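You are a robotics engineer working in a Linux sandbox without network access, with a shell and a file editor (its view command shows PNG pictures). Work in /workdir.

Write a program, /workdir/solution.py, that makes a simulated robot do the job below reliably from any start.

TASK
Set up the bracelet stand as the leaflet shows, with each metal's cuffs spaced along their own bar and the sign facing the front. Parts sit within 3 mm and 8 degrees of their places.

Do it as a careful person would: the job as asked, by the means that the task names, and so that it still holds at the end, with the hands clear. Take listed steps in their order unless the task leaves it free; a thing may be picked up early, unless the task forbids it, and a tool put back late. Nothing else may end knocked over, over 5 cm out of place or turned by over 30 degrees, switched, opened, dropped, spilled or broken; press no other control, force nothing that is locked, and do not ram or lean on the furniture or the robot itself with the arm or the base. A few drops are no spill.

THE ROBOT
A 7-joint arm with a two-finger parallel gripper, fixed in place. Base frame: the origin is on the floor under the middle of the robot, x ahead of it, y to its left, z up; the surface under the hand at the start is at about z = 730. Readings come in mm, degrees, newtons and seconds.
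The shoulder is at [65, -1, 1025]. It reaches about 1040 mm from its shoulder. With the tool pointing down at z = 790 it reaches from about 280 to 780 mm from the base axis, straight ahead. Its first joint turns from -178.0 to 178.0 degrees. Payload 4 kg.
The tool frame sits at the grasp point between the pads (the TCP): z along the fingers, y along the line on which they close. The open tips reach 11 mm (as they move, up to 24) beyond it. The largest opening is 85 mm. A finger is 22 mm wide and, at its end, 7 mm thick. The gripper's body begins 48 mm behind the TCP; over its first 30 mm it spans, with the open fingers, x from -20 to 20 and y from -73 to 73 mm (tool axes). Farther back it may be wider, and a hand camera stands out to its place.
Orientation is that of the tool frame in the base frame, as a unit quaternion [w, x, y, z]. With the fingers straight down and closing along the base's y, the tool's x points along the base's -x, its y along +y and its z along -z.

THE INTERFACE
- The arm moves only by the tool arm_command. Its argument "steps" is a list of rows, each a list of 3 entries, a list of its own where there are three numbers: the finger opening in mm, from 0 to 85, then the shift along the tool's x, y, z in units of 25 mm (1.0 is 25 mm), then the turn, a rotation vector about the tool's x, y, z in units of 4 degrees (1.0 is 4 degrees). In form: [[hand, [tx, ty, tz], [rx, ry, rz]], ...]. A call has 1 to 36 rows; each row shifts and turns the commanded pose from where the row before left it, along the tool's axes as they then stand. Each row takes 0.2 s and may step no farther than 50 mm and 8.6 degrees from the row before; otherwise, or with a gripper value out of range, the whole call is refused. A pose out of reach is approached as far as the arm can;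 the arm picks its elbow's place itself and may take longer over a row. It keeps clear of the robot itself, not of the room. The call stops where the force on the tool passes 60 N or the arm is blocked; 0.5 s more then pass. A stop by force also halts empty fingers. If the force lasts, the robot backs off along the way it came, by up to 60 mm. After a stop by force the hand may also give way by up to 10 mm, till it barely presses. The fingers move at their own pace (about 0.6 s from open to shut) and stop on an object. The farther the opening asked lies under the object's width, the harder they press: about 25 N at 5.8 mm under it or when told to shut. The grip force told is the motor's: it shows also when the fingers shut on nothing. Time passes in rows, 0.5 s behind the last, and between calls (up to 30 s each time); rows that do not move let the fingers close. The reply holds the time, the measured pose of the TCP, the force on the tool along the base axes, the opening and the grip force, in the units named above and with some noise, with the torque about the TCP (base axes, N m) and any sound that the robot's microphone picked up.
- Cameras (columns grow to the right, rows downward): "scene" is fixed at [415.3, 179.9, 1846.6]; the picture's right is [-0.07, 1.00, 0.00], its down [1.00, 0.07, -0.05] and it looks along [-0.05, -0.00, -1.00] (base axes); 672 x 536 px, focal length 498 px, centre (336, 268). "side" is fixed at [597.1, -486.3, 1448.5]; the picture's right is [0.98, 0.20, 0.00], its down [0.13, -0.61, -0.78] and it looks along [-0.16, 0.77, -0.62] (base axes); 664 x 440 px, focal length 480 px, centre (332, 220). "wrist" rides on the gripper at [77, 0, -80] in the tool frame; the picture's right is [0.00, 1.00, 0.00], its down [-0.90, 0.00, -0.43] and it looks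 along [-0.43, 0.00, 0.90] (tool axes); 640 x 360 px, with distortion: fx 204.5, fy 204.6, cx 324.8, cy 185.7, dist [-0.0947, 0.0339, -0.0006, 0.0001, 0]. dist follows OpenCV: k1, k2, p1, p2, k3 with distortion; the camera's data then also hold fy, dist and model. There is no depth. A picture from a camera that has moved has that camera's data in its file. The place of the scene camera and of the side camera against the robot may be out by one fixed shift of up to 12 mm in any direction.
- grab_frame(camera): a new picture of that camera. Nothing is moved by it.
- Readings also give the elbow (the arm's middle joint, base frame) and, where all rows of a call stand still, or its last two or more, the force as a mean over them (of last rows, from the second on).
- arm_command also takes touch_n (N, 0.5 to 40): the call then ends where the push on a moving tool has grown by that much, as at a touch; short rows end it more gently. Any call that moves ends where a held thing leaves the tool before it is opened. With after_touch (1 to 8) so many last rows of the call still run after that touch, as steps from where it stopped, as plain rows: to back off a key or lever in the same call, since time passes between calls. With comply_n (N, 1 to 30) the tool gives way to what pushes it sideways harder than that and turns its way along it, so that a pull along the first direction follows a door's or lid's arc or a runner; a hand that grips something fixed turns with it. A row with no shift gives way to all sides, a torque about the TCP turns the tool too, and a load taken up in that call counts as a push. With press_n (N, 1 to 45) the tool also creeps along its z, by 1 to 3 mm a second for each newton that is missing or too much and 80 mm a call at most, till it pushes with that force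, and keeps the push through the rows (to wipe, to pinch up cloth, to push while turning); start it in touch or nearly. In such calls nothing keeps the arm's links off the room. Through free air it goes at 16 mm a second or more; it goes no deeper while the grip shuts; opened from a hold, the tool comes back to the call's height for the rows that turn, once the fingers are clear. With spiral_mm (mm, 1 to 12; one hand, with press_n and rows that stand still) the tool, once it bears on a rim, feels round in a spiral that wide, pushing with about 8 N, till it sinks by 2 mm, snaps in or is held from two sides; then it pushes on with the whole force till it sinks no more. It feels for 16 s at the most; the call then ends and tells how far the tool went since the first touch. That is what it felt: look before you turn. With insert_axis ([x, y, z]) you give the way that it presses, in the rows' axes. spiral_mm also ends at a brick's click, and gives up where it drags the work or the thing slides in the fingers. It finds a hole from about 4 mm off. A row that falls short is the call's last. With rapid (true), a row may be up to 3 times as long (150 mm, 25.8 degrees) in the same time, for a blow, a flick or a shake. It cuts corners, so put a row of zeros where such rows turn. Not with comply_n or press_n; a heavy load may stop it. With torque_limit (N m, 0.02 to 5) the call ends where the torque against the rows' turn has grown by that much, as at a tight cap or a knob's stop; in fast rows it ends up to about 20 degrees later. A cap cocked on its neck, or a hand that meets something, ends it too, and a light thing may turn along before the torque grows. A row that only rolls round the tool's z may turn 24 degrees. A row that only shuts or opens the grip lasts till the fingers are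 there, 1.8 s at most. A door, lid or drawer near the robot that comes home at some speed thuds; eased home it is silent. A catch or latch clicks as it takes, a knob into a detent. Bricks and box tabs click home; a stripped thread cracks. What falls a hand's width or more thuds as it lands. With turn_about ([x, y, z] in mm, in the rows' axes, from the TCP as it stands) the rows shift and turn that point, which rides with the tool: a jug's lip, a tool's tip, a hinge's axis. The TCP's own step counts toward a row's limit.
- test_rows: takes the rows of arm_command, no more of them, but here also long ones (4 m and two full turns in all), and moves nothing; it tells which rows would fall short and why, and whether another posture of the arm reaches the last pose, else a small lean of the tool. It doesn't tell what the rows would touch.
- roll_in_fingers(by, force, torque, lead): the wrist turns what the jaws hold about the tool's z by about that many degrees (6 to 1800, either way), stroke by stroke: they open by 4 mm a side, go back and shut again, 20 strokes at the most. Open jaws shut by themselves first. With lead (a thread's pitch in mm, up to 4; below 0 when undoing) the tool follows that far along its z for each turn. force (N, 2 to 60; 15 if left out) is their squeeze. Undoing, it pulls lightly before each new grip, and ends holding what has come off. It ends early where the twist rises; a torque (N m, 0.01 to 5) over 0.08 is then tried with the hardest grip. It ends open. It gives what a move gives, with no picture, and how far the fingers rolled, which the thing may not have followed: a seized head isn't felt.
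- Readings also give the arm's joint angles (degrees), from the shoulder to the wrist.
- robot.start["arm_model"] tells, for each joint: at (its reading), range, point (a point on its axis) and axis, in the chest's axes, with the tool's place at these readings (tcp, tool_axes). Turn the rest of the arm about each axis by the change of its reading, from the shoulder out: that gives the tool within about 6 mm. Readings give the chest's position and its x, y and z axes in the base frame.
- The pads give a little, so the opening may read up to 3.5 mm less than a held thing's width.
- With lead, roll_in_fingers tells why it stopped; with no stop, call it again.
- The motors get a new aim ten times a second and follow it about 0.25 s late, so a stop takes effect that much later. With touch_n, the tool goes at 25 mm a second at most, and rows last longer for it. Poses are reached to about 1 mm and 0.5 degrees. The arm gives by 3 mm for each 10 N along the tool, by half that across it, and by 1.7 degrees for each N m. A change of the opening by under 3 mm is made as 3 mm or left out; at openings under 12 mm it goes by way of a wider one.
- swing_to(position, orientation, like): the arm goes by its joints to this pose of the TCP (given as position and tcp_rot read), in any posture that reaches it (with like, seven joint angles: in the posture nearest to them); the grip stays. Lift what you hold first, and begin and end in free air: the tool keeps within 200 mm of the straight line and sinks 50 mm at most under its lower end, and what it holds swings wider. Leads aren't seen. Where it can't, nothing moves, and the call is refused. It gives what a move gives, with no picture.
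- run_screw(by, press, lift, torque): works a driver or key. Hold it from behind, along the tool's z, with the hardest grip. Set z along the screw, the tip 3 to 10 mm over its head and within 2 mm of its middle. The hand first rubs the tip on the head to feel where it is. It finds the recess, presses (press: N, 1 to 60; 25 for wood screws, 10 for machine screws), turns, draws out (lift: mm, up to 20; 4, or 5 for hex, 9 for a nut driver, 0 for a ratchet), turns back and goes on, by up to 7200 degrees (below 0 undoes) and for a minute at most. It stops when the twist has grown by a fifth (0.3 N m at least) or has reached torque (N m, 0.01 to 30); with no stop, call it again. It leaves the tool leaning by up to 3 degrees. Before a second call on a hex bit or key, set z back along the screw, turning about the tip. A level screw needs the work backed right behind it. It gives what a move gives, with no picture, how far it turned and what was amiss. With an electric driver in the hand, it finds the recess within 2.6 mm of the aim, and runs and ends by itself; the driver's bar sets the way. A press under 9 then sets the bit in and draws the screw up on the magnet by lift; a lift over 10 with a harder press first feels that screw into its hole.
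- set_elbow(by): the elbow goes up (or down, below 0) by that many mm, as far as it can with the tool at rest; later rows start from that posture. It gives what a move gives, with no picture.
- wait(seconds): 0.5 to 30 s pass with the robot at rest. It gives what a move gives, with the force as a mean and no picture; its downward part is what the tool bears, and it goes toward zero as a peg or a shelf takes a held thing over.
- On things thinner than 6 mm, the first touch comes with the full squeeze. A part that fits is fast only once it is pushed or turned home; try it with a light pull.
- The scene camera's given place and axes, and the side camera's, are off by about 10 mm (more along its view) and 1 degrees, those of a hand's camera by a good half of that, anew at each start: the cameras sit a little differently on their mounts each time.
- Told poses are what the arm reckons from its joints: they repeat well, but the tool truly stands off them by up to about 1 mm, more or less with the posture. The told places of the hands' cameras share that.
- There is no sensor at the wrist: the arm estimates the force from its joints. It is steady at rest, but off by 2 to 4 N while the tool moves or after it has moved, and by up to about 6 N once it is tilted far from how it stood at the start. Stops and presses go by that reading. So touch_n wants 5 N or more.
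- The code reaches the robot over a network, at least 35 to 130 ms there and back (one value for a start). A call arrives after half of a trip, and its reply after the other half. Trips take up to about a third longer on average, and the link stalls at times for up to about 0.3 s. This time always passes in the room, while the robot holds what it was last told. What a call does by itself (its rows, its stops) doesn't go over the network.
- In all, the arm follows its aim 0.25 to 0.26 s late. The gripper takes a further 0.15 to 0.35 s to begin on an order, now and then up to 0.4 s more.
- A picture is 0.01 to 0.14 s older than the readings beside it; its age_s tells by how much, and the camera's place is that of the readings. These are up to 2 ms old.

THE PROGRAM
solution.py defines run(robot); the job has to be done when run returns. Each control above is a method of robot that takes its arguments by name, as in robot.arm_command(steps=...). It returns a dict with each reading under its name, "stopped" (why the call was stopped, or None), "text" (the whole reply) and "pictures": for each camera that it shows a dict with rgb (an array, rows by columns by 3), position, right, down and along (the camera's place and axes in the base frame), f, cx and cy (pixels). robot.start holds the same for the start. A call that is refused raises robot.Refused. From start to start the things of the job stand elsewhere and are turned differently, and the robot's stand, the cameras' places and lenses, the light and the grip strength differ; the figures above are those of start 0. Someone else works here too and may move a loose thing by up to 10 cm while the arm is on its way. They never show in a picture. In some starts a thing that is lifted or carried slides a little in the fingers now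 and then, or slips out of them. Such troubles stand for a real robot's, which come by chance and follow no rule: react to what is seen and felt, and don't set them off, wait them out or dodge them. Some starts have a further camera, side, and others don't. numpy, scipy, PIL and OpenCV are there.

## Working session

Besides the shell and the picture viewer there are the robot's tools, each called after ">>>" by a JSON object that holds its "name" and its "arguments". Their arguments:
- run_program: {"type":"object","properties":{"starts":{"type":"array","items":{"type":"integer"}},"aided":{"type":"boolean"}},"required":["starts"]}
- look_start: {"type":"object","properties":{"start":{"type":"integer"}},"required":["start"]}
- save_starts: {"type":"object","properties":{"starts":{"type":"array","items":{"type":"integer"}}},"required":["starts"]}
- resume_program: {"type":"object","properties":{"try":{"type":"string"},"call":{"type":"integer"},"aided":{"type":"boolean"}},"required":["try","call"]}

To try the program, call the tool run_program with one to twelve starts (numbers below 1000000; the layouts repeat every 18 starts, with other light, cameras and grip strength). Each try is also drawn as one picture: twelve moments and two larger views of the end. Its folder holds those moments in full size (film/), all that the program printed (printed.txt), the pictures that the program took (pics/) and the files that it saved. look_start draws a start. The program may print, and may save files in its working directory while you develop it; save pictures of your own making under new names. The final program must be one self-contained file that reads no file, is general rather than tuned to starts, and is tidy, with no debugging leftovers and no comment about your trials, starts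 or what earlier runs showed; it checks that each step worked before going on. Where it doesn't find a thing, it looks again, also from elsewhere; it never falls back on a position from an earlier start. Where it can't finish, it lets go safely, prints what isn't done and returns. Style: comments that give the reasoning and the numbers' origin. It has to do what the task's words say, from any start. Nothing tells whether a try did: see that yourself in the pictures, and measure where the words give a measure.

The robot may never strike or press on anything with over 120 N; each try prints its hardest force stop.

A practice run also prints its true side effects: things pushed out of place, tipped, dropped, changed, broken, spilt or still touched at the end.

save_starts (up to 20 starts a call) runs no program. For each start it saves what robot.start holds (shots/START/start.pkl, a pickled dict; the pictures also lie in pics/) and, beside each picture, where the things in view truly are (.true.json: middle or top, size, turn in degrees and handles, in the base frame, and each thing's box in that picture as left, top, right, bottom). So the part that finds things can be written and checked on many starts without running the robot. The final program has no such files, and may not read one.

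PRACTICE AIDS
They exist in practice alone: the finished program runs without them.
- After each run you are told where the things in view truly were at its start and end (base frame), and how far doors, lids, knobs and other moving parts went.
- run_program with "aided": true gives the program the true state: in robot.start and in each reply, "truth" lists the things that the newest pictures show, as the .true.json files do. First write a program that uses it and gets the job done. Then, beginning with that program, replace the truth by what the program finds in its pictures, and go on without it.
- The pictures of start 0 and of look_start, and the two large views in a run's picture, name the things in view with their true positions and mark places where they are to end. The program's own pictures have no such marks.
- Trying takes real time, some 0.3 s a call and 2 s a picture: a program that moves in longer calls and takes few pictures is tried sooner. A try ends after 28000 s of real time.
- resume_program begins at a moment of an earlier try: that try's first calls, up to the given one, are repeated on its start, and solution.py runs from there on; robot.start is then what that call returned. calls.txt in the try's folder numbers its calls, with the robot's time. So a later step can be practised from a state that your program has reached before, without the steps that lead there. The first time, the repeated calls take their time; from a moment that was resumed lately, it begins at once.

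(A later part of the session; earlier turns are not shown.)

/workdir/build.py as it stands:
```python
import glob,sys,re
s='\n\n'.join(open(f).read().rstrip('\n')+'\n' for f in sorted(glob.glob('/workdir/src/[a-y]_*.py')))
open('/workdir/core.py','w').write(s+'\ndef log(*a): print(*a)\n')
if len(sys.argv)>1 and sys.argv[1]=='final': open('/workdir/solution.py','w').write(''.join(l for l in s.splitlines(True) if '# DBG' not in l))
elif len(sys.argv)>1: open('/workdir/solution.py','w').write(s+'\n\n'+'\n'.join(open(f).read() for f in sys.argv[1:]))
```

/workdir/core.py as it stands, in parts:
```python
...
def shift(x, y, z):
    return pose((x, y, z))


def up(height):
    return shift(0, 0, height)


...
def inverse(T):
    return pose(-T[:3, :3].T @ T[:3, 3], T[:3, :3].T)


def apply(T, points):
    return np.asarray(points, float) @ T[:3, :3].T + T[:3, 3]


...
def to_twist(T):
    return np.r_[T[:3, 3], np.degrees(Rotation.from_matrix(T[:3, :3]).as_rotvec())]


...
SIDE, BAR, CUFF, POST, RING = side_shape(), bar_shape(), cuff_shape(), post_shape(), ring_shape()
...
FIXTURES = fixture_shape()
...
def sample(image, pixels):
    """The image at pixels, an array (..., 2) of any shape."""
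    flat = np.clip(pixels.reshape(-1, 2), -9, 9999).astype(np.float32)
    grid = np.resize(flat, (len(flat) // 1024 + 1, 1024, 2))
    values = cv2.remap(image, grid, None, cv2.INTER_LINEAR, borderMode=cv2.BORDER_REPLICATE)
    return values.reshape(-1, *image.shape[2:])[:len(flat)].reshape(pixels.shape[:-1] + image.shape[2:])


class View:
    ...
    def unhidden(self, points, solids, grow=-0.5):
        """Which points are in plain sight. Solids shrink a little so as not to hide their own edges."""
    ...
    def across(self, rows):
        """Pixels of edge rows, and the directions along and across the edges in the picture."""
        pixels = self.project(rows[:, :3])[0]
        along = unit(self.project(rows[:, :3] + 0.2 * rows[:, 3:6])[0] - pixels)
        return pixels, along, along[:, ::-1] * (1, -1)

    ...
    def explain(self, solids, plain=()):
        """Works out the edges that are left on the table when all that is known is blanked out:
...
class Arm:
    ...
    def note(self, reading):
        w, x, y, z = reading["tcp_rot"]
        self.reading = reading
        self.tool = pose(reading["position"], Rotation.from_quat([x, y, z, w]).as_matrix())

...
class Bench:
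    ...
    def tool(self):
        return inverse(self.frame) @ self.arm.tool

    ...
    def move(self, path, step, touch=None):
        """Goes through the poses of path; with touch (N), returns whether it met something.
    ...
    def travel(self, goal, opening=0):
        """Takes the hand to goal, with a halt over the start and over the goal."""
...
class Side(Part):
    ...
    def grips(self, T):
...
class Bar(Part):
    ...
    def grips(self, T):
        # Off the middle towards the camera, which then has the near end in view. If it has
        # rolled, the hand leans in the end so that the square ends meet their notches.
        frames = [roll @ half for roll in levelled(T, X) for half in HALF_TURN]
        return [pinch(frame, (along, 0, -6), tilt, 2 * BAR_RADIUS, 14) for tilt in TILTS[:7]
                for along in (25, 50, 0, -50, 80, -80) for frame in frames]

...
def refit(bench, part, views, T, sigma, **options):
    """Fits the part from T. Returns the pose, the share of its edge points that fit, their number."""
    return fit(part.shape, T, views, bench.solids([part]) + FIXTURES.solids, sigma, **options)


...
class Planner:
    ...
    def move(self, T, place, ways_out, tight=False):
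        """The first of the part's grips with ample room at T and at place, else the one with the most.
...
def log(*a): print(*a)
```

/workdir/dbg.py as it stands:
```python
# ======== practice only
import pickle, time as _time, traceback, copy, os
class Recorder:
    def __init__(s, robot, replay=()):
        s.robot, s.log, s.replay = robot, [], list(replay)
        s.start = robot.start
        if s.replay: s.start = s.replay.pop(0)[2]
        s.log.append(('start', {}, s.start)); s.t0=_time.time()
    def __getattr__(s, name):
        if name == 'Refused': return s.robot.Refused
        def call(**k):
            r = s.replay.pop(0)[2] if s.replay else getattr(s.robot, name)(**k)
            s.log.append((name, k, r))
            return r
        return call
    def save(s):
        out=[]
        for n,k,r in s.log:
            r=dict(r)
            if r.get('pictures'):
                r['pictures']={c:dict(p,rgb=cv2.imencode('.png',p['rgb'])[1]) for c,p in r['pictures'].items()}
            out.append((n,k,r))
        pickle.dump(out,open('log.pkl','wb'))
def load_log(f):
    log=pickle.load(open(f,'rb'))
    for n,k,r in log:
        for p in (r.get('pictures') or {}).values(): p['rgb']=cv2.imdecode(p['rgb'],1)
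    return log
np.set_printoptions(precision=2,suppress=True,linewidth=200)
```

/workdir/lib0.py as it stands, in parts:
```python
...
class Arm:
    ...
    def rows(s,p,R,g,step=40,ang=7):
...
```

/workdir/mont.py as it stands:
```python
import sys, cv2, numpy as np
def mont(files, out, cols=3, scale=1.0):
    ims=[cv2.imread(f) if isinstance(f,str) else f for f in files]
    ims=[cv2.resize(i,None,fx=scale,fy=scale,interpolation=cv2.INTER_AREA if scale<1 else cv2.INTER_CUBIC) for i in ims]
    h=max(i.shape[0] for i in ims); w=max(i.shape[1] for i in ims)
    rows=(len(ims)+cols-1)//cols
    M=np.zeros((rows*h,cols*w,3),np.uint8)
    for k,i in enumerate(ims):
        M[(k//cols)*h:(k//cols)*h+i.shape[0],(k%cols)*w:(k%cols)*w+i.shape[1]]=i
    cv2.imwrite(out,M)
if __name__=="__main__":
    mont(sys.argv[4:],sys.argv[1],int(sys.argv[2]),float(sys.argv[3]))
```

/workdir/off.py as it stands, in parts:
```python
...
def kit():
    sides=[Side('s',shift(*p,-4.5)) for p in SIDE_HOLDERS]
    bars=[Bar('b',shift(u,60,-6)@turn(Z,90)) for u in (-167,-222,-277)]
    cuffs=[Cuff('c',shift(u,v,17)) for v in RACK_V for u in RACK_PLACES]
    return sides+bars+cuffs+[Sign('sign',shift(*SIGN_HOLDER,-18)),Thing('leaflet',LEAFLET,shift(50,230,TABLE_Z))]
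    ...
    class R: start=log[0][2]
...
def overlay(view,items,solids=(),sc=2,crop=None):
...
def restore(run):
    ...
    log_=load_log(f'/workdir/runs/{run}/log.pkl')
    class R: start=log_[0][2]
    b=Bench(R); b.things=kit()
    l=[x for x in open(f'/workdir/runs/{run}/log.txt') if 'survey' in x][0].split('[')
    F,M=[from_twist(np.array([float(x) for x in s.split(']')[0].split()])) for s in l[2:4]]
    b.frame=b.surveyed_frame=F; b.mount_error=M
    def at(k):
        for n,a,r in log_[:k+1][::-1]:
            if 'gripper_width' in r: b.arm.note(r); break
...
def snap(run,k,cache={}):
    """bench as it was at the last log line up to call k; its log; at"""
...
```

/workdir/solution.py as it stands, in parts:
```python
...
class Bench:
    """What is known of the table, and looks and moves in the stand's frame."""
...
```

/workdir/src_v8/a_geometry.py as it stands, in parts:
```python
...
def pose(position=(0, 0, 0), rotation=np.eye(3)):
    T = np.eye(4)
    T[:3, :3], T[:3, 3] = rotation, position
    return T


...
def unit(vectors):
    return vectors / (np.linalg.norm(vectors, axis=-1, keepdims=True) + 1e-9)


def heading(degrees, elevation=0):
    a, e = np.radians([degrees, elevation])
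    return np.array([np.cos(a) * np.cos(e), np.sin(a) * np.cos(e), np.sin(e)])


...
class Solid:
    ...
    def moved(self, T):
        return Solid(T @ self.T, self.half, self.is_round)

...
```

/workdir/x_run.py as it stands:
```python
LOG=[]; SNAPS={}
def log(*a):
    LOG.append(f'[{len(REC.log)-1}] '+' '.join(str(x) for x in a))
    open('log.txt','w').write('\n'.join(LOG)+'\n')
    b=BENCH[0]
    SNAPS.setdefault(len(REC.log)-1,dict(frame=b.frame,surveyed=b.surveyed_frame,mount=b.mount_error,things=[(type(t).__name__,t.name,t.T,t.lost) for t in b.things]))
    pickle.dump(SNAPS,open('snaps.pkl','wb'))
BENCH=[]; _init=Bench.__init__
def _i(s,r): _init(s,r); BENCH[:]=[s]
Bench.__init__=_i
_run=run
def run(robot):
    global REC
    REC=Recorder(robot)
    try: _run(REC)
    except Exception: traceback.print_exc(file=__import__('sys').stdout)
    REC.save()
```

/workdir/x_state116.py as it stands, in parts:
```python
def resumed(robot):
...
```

```bash
cd /workdir && cat > t65.py <<'EOF'
from off import *
def cuff_views(run):
    D={}
    for l in open(f'runs/{run}/log.txt'):
        if '] view ' in l:
            k=int(l[1:].split(']')[0]); i,yaw,tilt=map(int,l.split()[2:5])
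            b,lg,at=snap(run,k); D.setdefault(i,{})[yaw,tilt]=at(k)
    T=lg[2][2]['truth']; T=T if isinstance(T,list) else T['things']
    truth={i:min((t for t in T if 'cuff' in t['name']),key=lambda t:np.linalg.norm(t['centre']-apply(b.frame,b.things[i].T[:3,3])))['tilt'] for i in D}
    return b,D,truth
if __name__=='__main__':
    b,D,truth=cuff_views(sys.argv[1]); rows=[]
    for i in list(D)[:4]:
        c=b.things[i]; print(c.name,c.T[:3,3],truth[i],[(v.eye-c.T[:3,3]).round().tolist() for v in D[i].values()])
        rows.append(np.hstack([overlay(v,[],sc=2,crop=(c.T[:3,3]-8*Z,55)) for v in D[i].values()]))
    cv2.imwrite('v/pic.png',np.vstack(rows))
EOF
OMP_NUM_THREADS=1 python3 t65.py 034_start116
```

```text
Traceback (most recent call last):
  File "/workdir/t65.py", line 12, in <module>
    b,D,truth=cuff_views(sys.argv[1]); rows=[]
              ~~~~~~~~~~^^^^^^^^^^^^^
  File "/workdir/t65.py", line 7, in cuff_views
    b,lg,at=snap(run,k); D.setdefault(i,{})[yaw,tilt]=at(k)
            ~~~~^^^^^^^
  File "/workdir/off.py", line 54, in snap
    if run not in cache: cache.clear(); cache[run]=restore(run),pickle.load(open(f'/workdir/runs/{run}/snaps.pkl','rb'))
                                                   ~~~~~~~^^^^^
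  File "/workdir/off.py", line 31, in restore
    b=Bench(R); b.things=kit()
  File "/workdir/core.py", line 875, in __init__
    self.told_mount = inverse(self.arm.tool) @ told_pose(robot.start["pictures"]["wrist"])
                                                         ~~~~~~~~~~~~~~~~~~~~~~~^^^^^^^^^
KeyError: 'wrist'
```

View /workdir/v/pic.png

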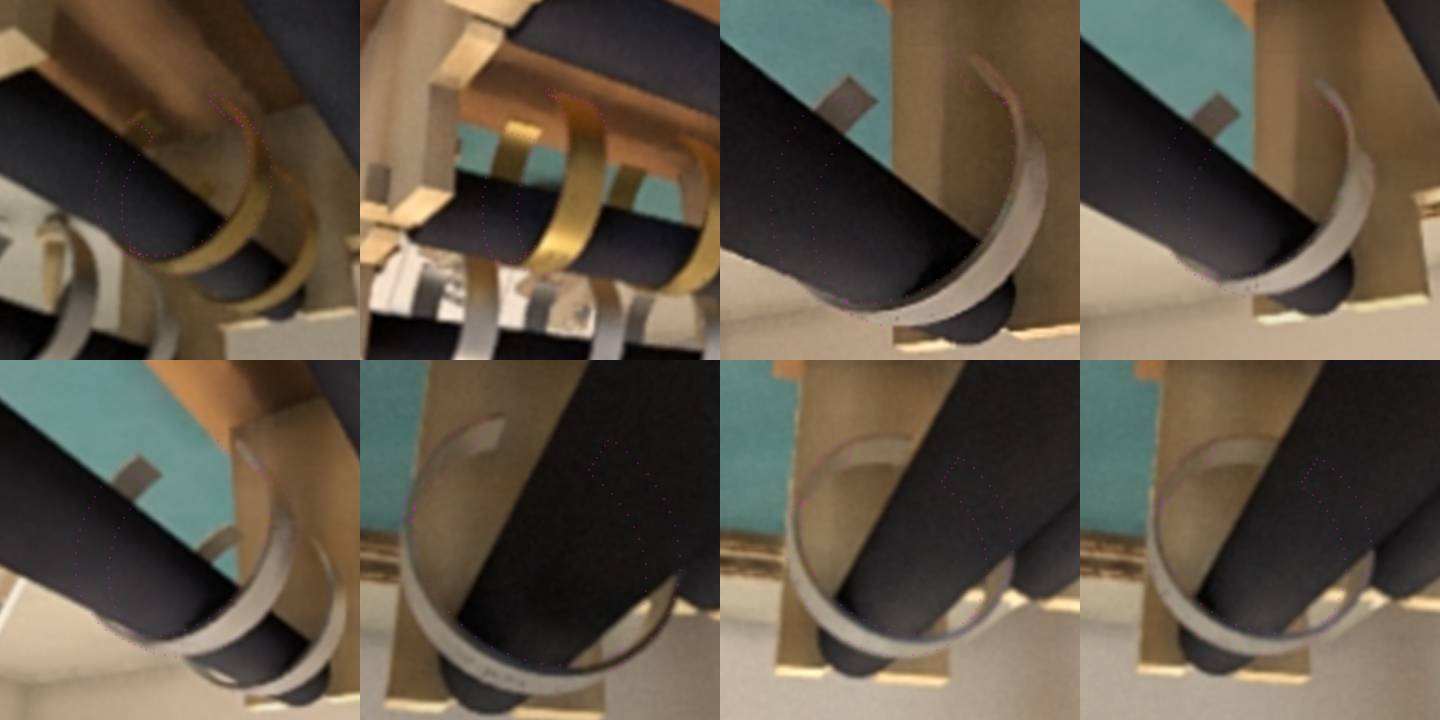

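```bash
cd /workdir && python3 - <<'EOF'
s=open('off.py').read()
s=s.replace("""    class R: start=log_[0][2]
    b=Bench(R); b.things=kit()
""","""    class R: start=log_[0][2]
    src=open(f'/workdir/runs/{run}/solution.py').read()
    if 'def resumed' in src:
        ns=dict(globals()); i=src.index('def resumed'); exec(src[i:src.index('    return b',i)+13],ns)
        R.wait=lambda seconds:log_[1][2]; b=ns['resumed'](R)
    else: b=Bench(R); b.things=kit()
""")
open('off.py','w').write(s)
EOF
OMP_NUM_THREADS=1 python3 t65.py 034_start116
```

```text
copper cuff [-55.83 -62.9   45.79] 12 [[70.0, 40.0, 141.0], [-33.0, 59.0, 114.0], [-78.0, -76.0, 124.0], [77.0, -76.0, 124.0], [-127.0, -85.0, 123.0], [108.0, -77.0, 102.0]]
aluminium cuff [-54.91  59.97 105.93] 69 [[65.0, 63.0, 100.0], [-64.0, 64.0, 99.0], [-64.0, -63.0, 100.0], [62.0, -66.0, 99.0], [-89.0, -64.0, 82.0], [89.0, -64.0, 86.0]]
brass cuff [-55.17   1.13  75.68] 4 [[90.0, 88.0, 148.0], [-56.0, 58.0, 141.0], [-71.0, -40.0, 141.0], [76.0, -76.0, 124.0], [-85.0, -100.0, 103.0], [108.0, -76.0, 103.0]]
brass cuff [-0.06 -0.02 75.81] 12 [[58.0, 58.0, 141.0], [-33.0, 60.0, 114.0], [-77.0, -75.0, 123.0], [77.0, -77.0, 124.0], [-108.0, -75.0, 103.0], [107.0, -75.0, 102.0]]
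```

View /workdir/v/pic.png

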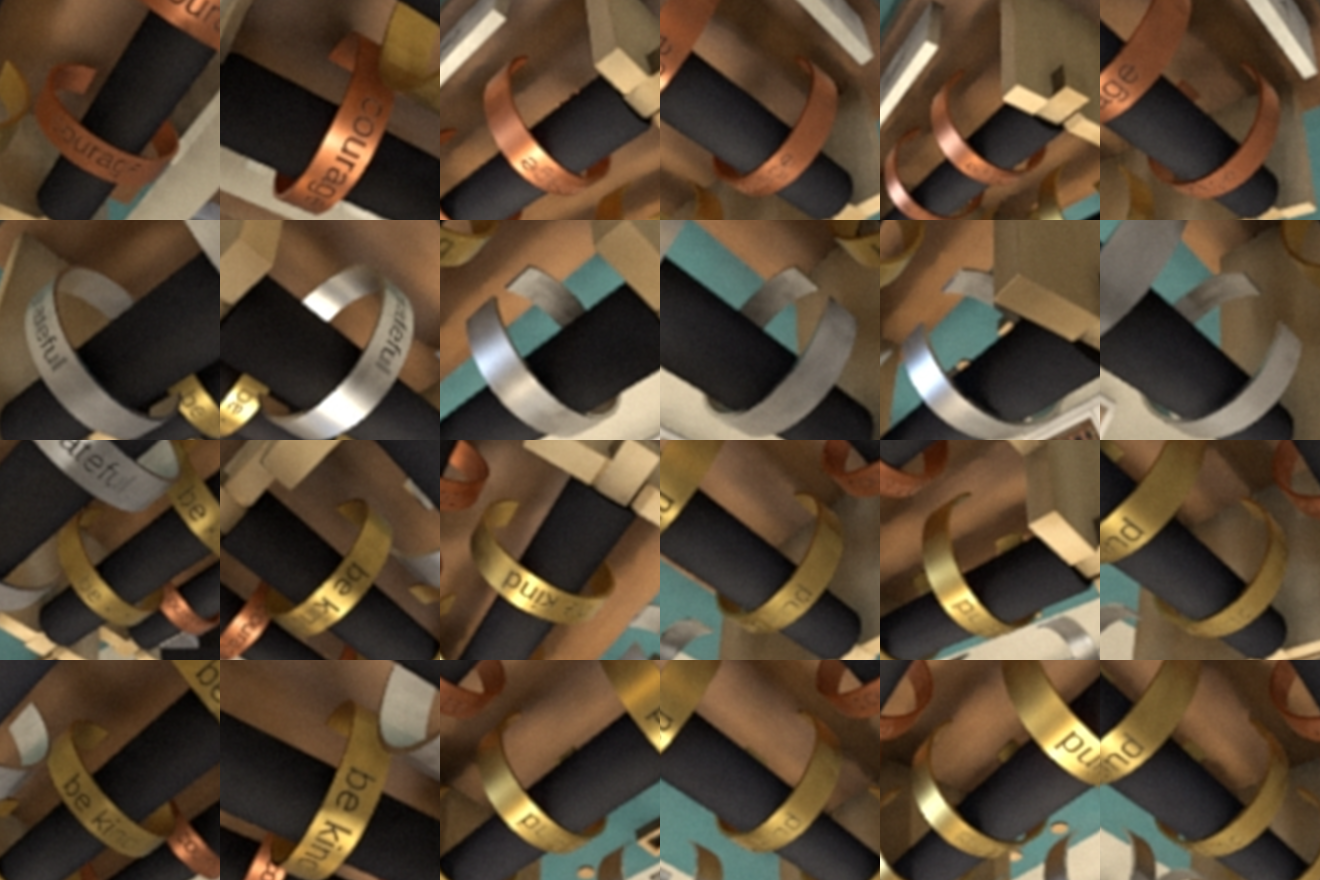

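```bash
cd /workdir && sed -n '/^def edge_rows/,/^def prism_edges/p;/^class Shape/,/^def /p' src/a_geometry.py | head -90; cat > t66.py <<'EOF'
from t65 import *
def profiles(b,c,T,views):
    ang=np.arange(0,360,2); out=np.array([heading(90,a) for a in ang]); tan=np.cross(X,out)
    solids=b.solids([c])+FIXTURES.solids[2:]+[s.moved(T) for s in CUFF.solids[1:-1]]
    plain=[t for t in b.things if t.shape in (SIDE,BAR)]
    res=[]
    for v in views:
        v.explain([],plain)
        def agree(points,dirs):
            rows=np.c_[apply(T,points),dirs@T[:3,:3].T]
            pix,_,n=v.across(rows); f=sample(v.field,pix)
            a=f[:,0]*(n[:,0]**2-n[:,1]**2)+2*f[:,1]*n[:,0]*n[:,1]
            sh=v.unhidden(rows[:,:3],solids)
            return np.array([a*sh,f[:,2]*sh])
        facing=(unit(v.eye-apply(T,28*out))*(out@T[:3,:3].T)).sum(1)
        r=np.where(facing>0,29,27.2)[:,None]
        rim=sum(agree(r*out+u*X,tan) for u in (-6.5,6.5))
        end=sum(agree(r*out+u*X,np.tile(X,(len(ang),1))) for u in (-5,-3,-1,1,3,5))*(np.abs(facing)>0.15)
        res.append((rim,end))
    return res
def estimate(res,c=0.25,k=2,ce=0.1):
    rim=sum(r[0]-c*r[1] for r,e in res); end=sum(e[0]-ce*e[1] for r,e in res)
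    rolls=np.arange(-120,121,2)
    sc=np.array([k*(end[(119+r//2)%180]+end[(151+r//2)%180])-rim[(np.arange(120,151)+r//2)%180].sum() for r in rolls])
    i=sc.argmax(); return rolls[i],sc[i]-sc[np.abs(rolls-rolls[i])>8].max()
if __name__=='__main__':
  for run in sys.argv[1:]:
    b,D,truth=cuff_views(run); keep=[]
    for i in D:
        c=b.things[i]; views=list(D[i].values())
        T,sh,_=refit(b,c,views,pose(c.T[:3,3]),(2,2,.5,.01,2,3))
        res=profiles(b,c,T,views); keep.append((c.name,T,truth[i],list(D[i]),res))
        print(c.name[:5],T[:3,3].round(1),round(sh,2),'true',truth[i],*[f'{a} ({m:.0f})' for a,m in (estimate([res[j] for j in js]) for js in (range(len(res)),(0,1,2,3),(0,2),(1,3),(0,1),(2,3)))],sep='  ')
    pickle.dump(keep,open(f'v/roll_{run}.pkl','wb'))
EOF
OMP_NUM_THREADS=1 python3 t66.py 034_start116
```

```text
class Shape:
    def __init__(self, edges, solids, twins=(np.eye(4),)):
        """twins are the turns that leave the shape as it looks."""
        self.edges, self.solids, self.twins = np.vstack(edges), solids, twins
        self.skin = np.vstack([s.skin(max(6, s.radius / 12)) for s in solids])
        self.middle = (self.skin.min(axis=0) + self.skin.max(axis=0)) / 2
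        self.radius = np.linalg.norm(self.skin - self.middle, axis=1).max()

    def outline(self, eye):
        """The edge rows that face the eye as outlines or as clear creases."""
        rows = self.edges
        ray = unit(eye - rows[:, :3])
        a, b = (ray * rows[:, 6:9]).sum(axis=1), (ray * rows[:, 9:12]).sum(axis=1)
        shown = (a * b < 0) | ((rows[:, 12] > 0) & (np.minimum(a, b) > 0.25))
        end_on = np.abs((ray * rows[:, 3:6]).sum(axis=1)) > 0.96
        return rows[shown & ~end_on]
coppe  [-55.8 -62.7  46.6]  0.61  true  12  -12 (38)  -12 (27)  -12 (12)  -12 (12)  -12 (16)  -12 (9)
alumi  [-55.4  59.3 107.3]  0.48  true  69  -70 (60)  -70 (34)  -70 (21)  -70 (12)  -70 (7)  -70 (24)
brass  [-55.3  -1.5  76.9]  0.61  true  4  -4 (30)  -4 (17)  -4 (10)  -4 (5)  -4 (2)  -4 (10)
brass  [-0.1 -2.8 76.8]  0.57  true  12  -12 (25)  -12 (16)  -12 (10)  -12 (5)  -12 (0)  -12 (8)
coppe  [ -0.  -62.1  46.6]  0.68  true  1  -2 (27)  0 (19)  0 (8)  -2 (10)  0 (1)  -2 (11)
alumi  [ -0.1  60.3 106.6]  0.53  true  6  -6 (48)  -6 (30)  -6 (15)  -6 (14)  -4 (11)  -6 (19)
alumi  [ 55.3  61.3 106.6]  0.61  true  0  0 (46)  0 (23)  2 (14)  -2 (9)  2 (6)  0 (17)
brass  [55.3 -1.5 76.5]  0.68  true  7  -8 (5)  -14 (3)  -6 (2)  -14 (3)  -6 (1)  -12 (4)
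coppe  [ 54.  -62.9  46.4]  0.64  true  5  -4 (34)  -4 (19)  -6 (5)  -4 (14)  -4 (12)  -8 (5)
```

```bash
cd /workdir && cat > x_fine.py <<'EOF'
def run(robot):
    b=resumed(robot); BENCH[:]=[b]
    log('survey',1,to_twist(b.surveyed_frame),to_twist(b.mount_error))
    c=[t for t in b.things if isinstance(t,Cuff)][0]; g=c.grips(c.T)[0]
    def err(T): return ' '.join(f'{x:.1f}' for x in np.r_[(b.tool-T)[:3,3],to_twist(b.tool@inverse(T))[3]])
    for P in ((-55,62,106),(55,0,76),(0,-62,46)):
        T=shift(*P)@g.T
        for mode in ('repeat','stairs','slow'):
            b.travel(up(74)@T,25); b.move([up(57)@T],12,8); out=[]
            if mode=='repeat':
                b.move([T],3,8); out.append(err(T)); b.arm.note(robot.wait(seconds=1)); out.append('w '+err(T))
                for _ in range(5): b.move([T],3); out.append(err(T))
            if mode=='stairs':
                for h in (10,8,6,4,2,0): b.move([up(h)@T],3,8); out.append(err(up(h)@T))
            if mode=='slow':
                b.move([up(10)@T],3,8)
                for h in (8,6,4,2,0): b.move([up(h)@T],0.4); out.append(err(up(h)@T))
            print(P,mode,' | '.join(out))
EOF
python3 build.py dbg.py x_state116.py x_fine.py x_run.py
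```

```text
(no output)
```

>>> {"name": "resume_program", "arguments": {"try": "031_start116", "call": 215}}

```text
start 116: the program ran to its end; ended at 566 s after 86 calls; force stops 0; side effects: none; picture: runs/035_start116/film.png
truly, at the start (base frame, mm): stepped side middle [252.0, 513.0, 811.0], turned -45.0 degrees; stepped side middle [286.0, 479.0, 811.0], turned -45.0 degrees; velvet bar middle [316.0, 435.0, 751.0], turned 45.0 degrees; velvet bar middle [355.0, 396.0, 751.0], turned 45.0 degrees; velvet bar middle [394.0, 357.0, 751.0], turned 45.0 degrees; copper cuff middle [728.0, -19.0, 776.0], turned -45.0 degrees; copper cuff middle [623.0, -56.0, 776.0], turned -45.0 degrees; copper cuff middle [832.0, 18.0, 776.0], turned -45.0 degrees; brass cuff middle [691.0, -124.0, 776.0], turned -45.0 degrees; brass cuff middle [694.0, 15.0, 776.0], turned -45.0 degrees; brass cuff middle [798.0, 52.0, 776.0], turned -45.0 degrees; aluminium cuff middle [764.0, 86.0, 776.0], turned -45.0 degrees; aluminium cuff middle [762.0, -53.0, 776.0], turned -45.0 degrees; aluminium cuff middle [657.0, -90.0, 776.0], turned -45.0 degrees; shop sign middle [230.0, 292.0, 760.0], turned -45.0 degrees; ring post middle [631.0, 3.0, 776.0], turned 48.0 degrees
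truly, at the end (base frame, mm): stepped side middle [398.0, 267.0, 816.0], turned -45.0 degrees; stepped side middle [540.0, 125.0, 816.0], turned -45.0 degrees; velvet bar middle [513.0, 240.0, 878.0], turned -45.0 degrees; velvet bar middle [469.0, 196.0, 848.0], turned -45.0 degrees; velvet bar middle [426.0, 152.0, 818.0], turned -45.0 degrees; copper cuff middle [728.0, -19.0, 776.0], turned -45.0 degrees; copper cuff middle [623.0, -56.0, 776.0], turned -45.0 degrees; copper cuff middle [832.0, 18.0, 776.0], turned -45.0 degrees; brass cuff middle [691.0, -124.0, 776.0], turned -45.0 degrees; brass cuff middle [694.0, 15.0, 776.0], turned -45.0 degrees; brass cuff middle [798.0, 52.0, 776.0], turned -45.0 degrees; aluminium cuff middle [764.0, 86.0, 776.0], turned -45.0 degrees; aluminium cuff middle [762.0, -53.0, 776.0], turned -45.0 degrees; aluminium cuff middle [657.0, -90.0, 776.0], turned -45.0 degrees; shop sign middle [230.0, 292.0, 760.0], turned -45.0 degrees; ring post middle [631.0, 3.0, 776.0], turned 49.0 degrees
(-55, 62, 106) repeat 0.6 -0.2 -1.1 0.0 | w 0.6 -0.2 -0.7 0.1 | -0.5 -0.2 0.1 0.0 | 0.7 -0.3 0.5 0.0 | -0.8 0.8 -1.1 0.0 | 0.7 -0.2 0.2 -0.4 | -0.7 0.5 0.3 0.1
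(-55, 62, 106) stairs -0.8 0.1 0.5 0.0 | 0.4 0.2 0.0 0.0 | 0.2 -0.2 -0.1 0.0 | 0.1 -0.4 -0.2 0.0 | -0.3 0.8 0.5 0.0 | -0.1 -0.4 0.1 -0.4
(-55, 62, 106) slow 0.5 0.7 -0.2 -0.4 | -0.5 -0.4 -0.3 -0.1 | 0.4 -0.5 -0.6 -0.0 | -0.5 0.2 0.8 0.0 | 0.7 0.3 -0.7 -0.0
(55, 0, 76) repeat -0.0 -0.1 -0.5 0.3 | w -0.0 -0.0 -0.1 0.4 | -0.0 0.1 0.0 -0.1 | 0.2 0.3 0.0 -0.2 | -0.1 -0.2 -0.4 0.3 | 0.1 0.4 0.0 -0.2 | -0.6 -0.4 0.4 -0.2
(55, 0, 76) stairs -0.1 1.3 0.4 0.1 | 0.1 -0.9 -0.5 -0.0 | -0.0 0.1 0.2 -0.0 | -0.2 -0.2 0.4 -0.1 | 0.2 -0.2 -0.2 0.2 | 0.2 -0.2 -0.6 0.2
(55, 0, 76) slow -0.0 0.4 -0.1 0.2 | 0.3 -0.7 0.0 0.2 | -0.1 -0.5 0.3 -0.1 | -0.2 1.2 0.5 -0.1 | -0.0 -0.0 0.1 -0.2
(0, -62, 46) repeat -0.2 1.0 -0.3 0.1 | w -0.2 1.0 0.0 0.1 | -0.0 0.0 0.0 -0.3 | -0.2 -0.3 0.7 0.1 | -0.0 -0.1 -0.5 0.1 | 0.0 -0.2 -0.3 -0.0 | -0.0 0.0 0.7 0.1
(0, -62, 46) stairs -0.3 -0.3 0.3 -0.2 | -0.4 0.5 0.1 -0.1 | -0.2 -0.3 -0.3 -0.2 | 0.8 -0.3 0.9 0.3 | -0.9 0.3 -1.3 -0.3 | 0.0 0.8 1.0 0.3
(0, -62, 46) slow 0.3 -1.0 -0.3 0.3 | 0.3 0.1 -0.6 -0.1 | -0.6 0.3 0.2 -0.1 | 0.3 0.3 0.2 -0.1 | 0.7 0.1 -0.3 -0.1
```

```bash
cd /workdir && wc -l src/*.py && cat t66.py && cat t65.py && cat x_views.py && cat x_cuff.py && cat x_truth_only.py
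```

```text
   254 src/a_geometry.py
   184 src/b_kit.py
   299 src/c_vision.py
   126 src/d_arm.py
   227 src/e_bench.py
   277 src/f_parts.py
   334 src/g_survey.py
   219 src/h_plan.py
   328 src/i_job.py
  2248 total
from t65 import *
def profiles(b,c,T,views):
    ang=np.arange(0,360,2); out=np.array([heading(90,a) for a in ang]); tan=np.cross(X,out)
    solids=b.solids([c])+FIXTURES.solids[2:]+[s.moved(T) for s in CUFF.solids[1:-1]]
    plain=[t for t in b.things if t.shape in (SIDE,BAR)]
    res=[]
    for v in views:
        v.explain([],plain)
        def agree(points,dirs):
            rows=np.c_[apply(T,points),dirs@T[:3,:3].T]
            pix,_,n=v.across(rows); f=sample(v.field,pix)
            a=f[:,0]*(n[:,0]**2-n[:,1]**2)+2*f[:,1]*n[:,0]*n[:,1]
            sh=v.unhidden(rows[:,:3],solids)
            return np.array([a*sh,f[:,2]*sh])
        facing=(unit(v.eye-apply(T,28*out))*(out@T[:3,:3].T)).sum(1)
        r=np.where(facing>0,29,27.2)[:,None]
        rim=sum(agree(r*out+u*X,tan) for u in (-6.5,6.5))
        end=sum(agree(r*out+u*X,np.tile(X,(len(ang),1))) for u in (-5,-3,-1,1,3,5))*(np.abs(facing)>0.15)
        res.append((rim,end))
    return res
def estimate(res,c=0.25,k=2,ce=0.1):
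    rim=sum(r[0]-c*r[1] for r,e in res); end=sum(e[0]-ce*e[1] for r,e in res)
    rolls=np.arange(-120,121,2)
    sc=np.array([k*(end[(119+r//2)%180]+end[(151+r//2)%180])-rim[(np.arange(120,151)+r//2)%180].sum() for r in rolls])
    i=sc.argmax(); return rolls[i],sc[i]-sc[np.abs(rolls-rolls[i])>8].max()
if __name__=='__main__':
  for run in sys.argv[1:]:
    b,D,truth=cuff_views(run); keep=[]
    for i in D:
        c=b.things[i]; views=list(D[i].values())
        T,sh,_=refit(b,c,views,pose(c.T[:3,3]),(2,2,.5,.01,2,3))
        res=profiles(b,c,T,views); keep.append((c.name,T,truth[i],list(D[i]),res))
        print(c.name[:5],T[:3,3].round(1),round(sh,2),'true',truth[i],*[f'{a} ({m:.0f})' for a,m in (estimate([res[j] for j in js]) for js in (range(len(res)),(0,1,2,3),(0,2),(1,3),(0,1),(2,3)))],sep='  ')
    pickle.dump(keep,open(f'v/roll_{run}.pkl','wb'))
from off import *
def cuff_views(run):
    D={}
    for l in open(f'runs/{run}/log.txt'):
        if '] view ' in l:
            k=int(l[1:].split(']')[0]); i,yaw,tilt=map(int,l.split()[2:5])
            b,lg,at=snap(run,k); D.setdefault(i,{})[yaw,tilt]=at(k)
    T=lg[2][2]['truth']; T=T if isinstance(T,list) else T['things']
    truth={i:min((t for t in T if 'cuff' in t['name']),key=lambda t:np.linalg.norm(t['centre']-apply(b.frame,b.things[i].T[:3,3])))['tilt'] for i in D}
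    return b,D,truth
if __name__=='__main__':
    b,D,truth=cuff_views(sys.argv[1]); rows=[]
    for i in list(D)[:4]:
        c=b.things[i]; print(c.name,c.T[:3,3],truth[i],[(v.eye-c.T[:3,3]).round().tolist() for v in D[i].values()])
        rows.append(np.hstack([overlay(v,[],sc=2,crop=(c.T[:3,3]-8*Z,55)) for v in D[i].values()]))
    cv2.imwrite('v/pic.png',np.vstack(rows))
def run(robot):
    b=resumed(robot); BENCH[:]=[b]
    log('survey',1,to_twist(b.surveyed_frame),to_twist(b.mount_error))
    r=robot.grab_frame(camera='wrist'); T=r['truth']; T=T if isinstance(T,list) else T['things']
    print([t['tilt'] for t in T if 'cuff' in t['name']])
    for yaw,tilt in ((45,-15),(135,-15),(225,-15),(315,-15),(215,-30),(325,-30)):
        for i,c in enumerate(b.things):
            if isinstance(c,Cuff):
                if b.visit(near_views(b,c.T[:3,3]-20*Z,150,yaw,tilt)):
                    v=b.look(); log('view',i,yaw,tilt,v.eye-c.T[:3,3])
def cuff_steps(b):
    steps=[]
    for k in (2,1,0):
        (v,floor)=NOTCHES[k]; row=sorted([t for t in b.things if t.name==CUFF_METALS[k]+' cuff'],key=lambda c:c.T[1,3])
        hanging = floor + BAR_END / 2 + BAR_RADIUS + CUFF_WALL - CUFF_RADIUS
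        steps.append(Step(row,[shift(u,v,hanging) for u in CUFF_PLACES]))
    return steps
def run(robot):
    b=resumed(robot); BENCH[:]=[b]
    log('survey',1,to_twist(b.surveyed_frame),to_twist(b.mount_error))
    work(b,cuff_steps(b)); leave(b)
    r=robot.grab_frame(camera='wrist'); T=r['truth']; T=T if isinstance(T,list) else T['things']
    print([t['tilt'] for t in T if 'cuff' in t['name']])
def run(robot):
    r=robot.grab_frame(camera='wrist')
    T=r['truth']; T=T if isinstance(T,list) else T.get('things',T)
    for t in T: print(t['name'],t['centre'],t['yaw'],'tilt',t['tilt'],t['foot_top_z'])
```

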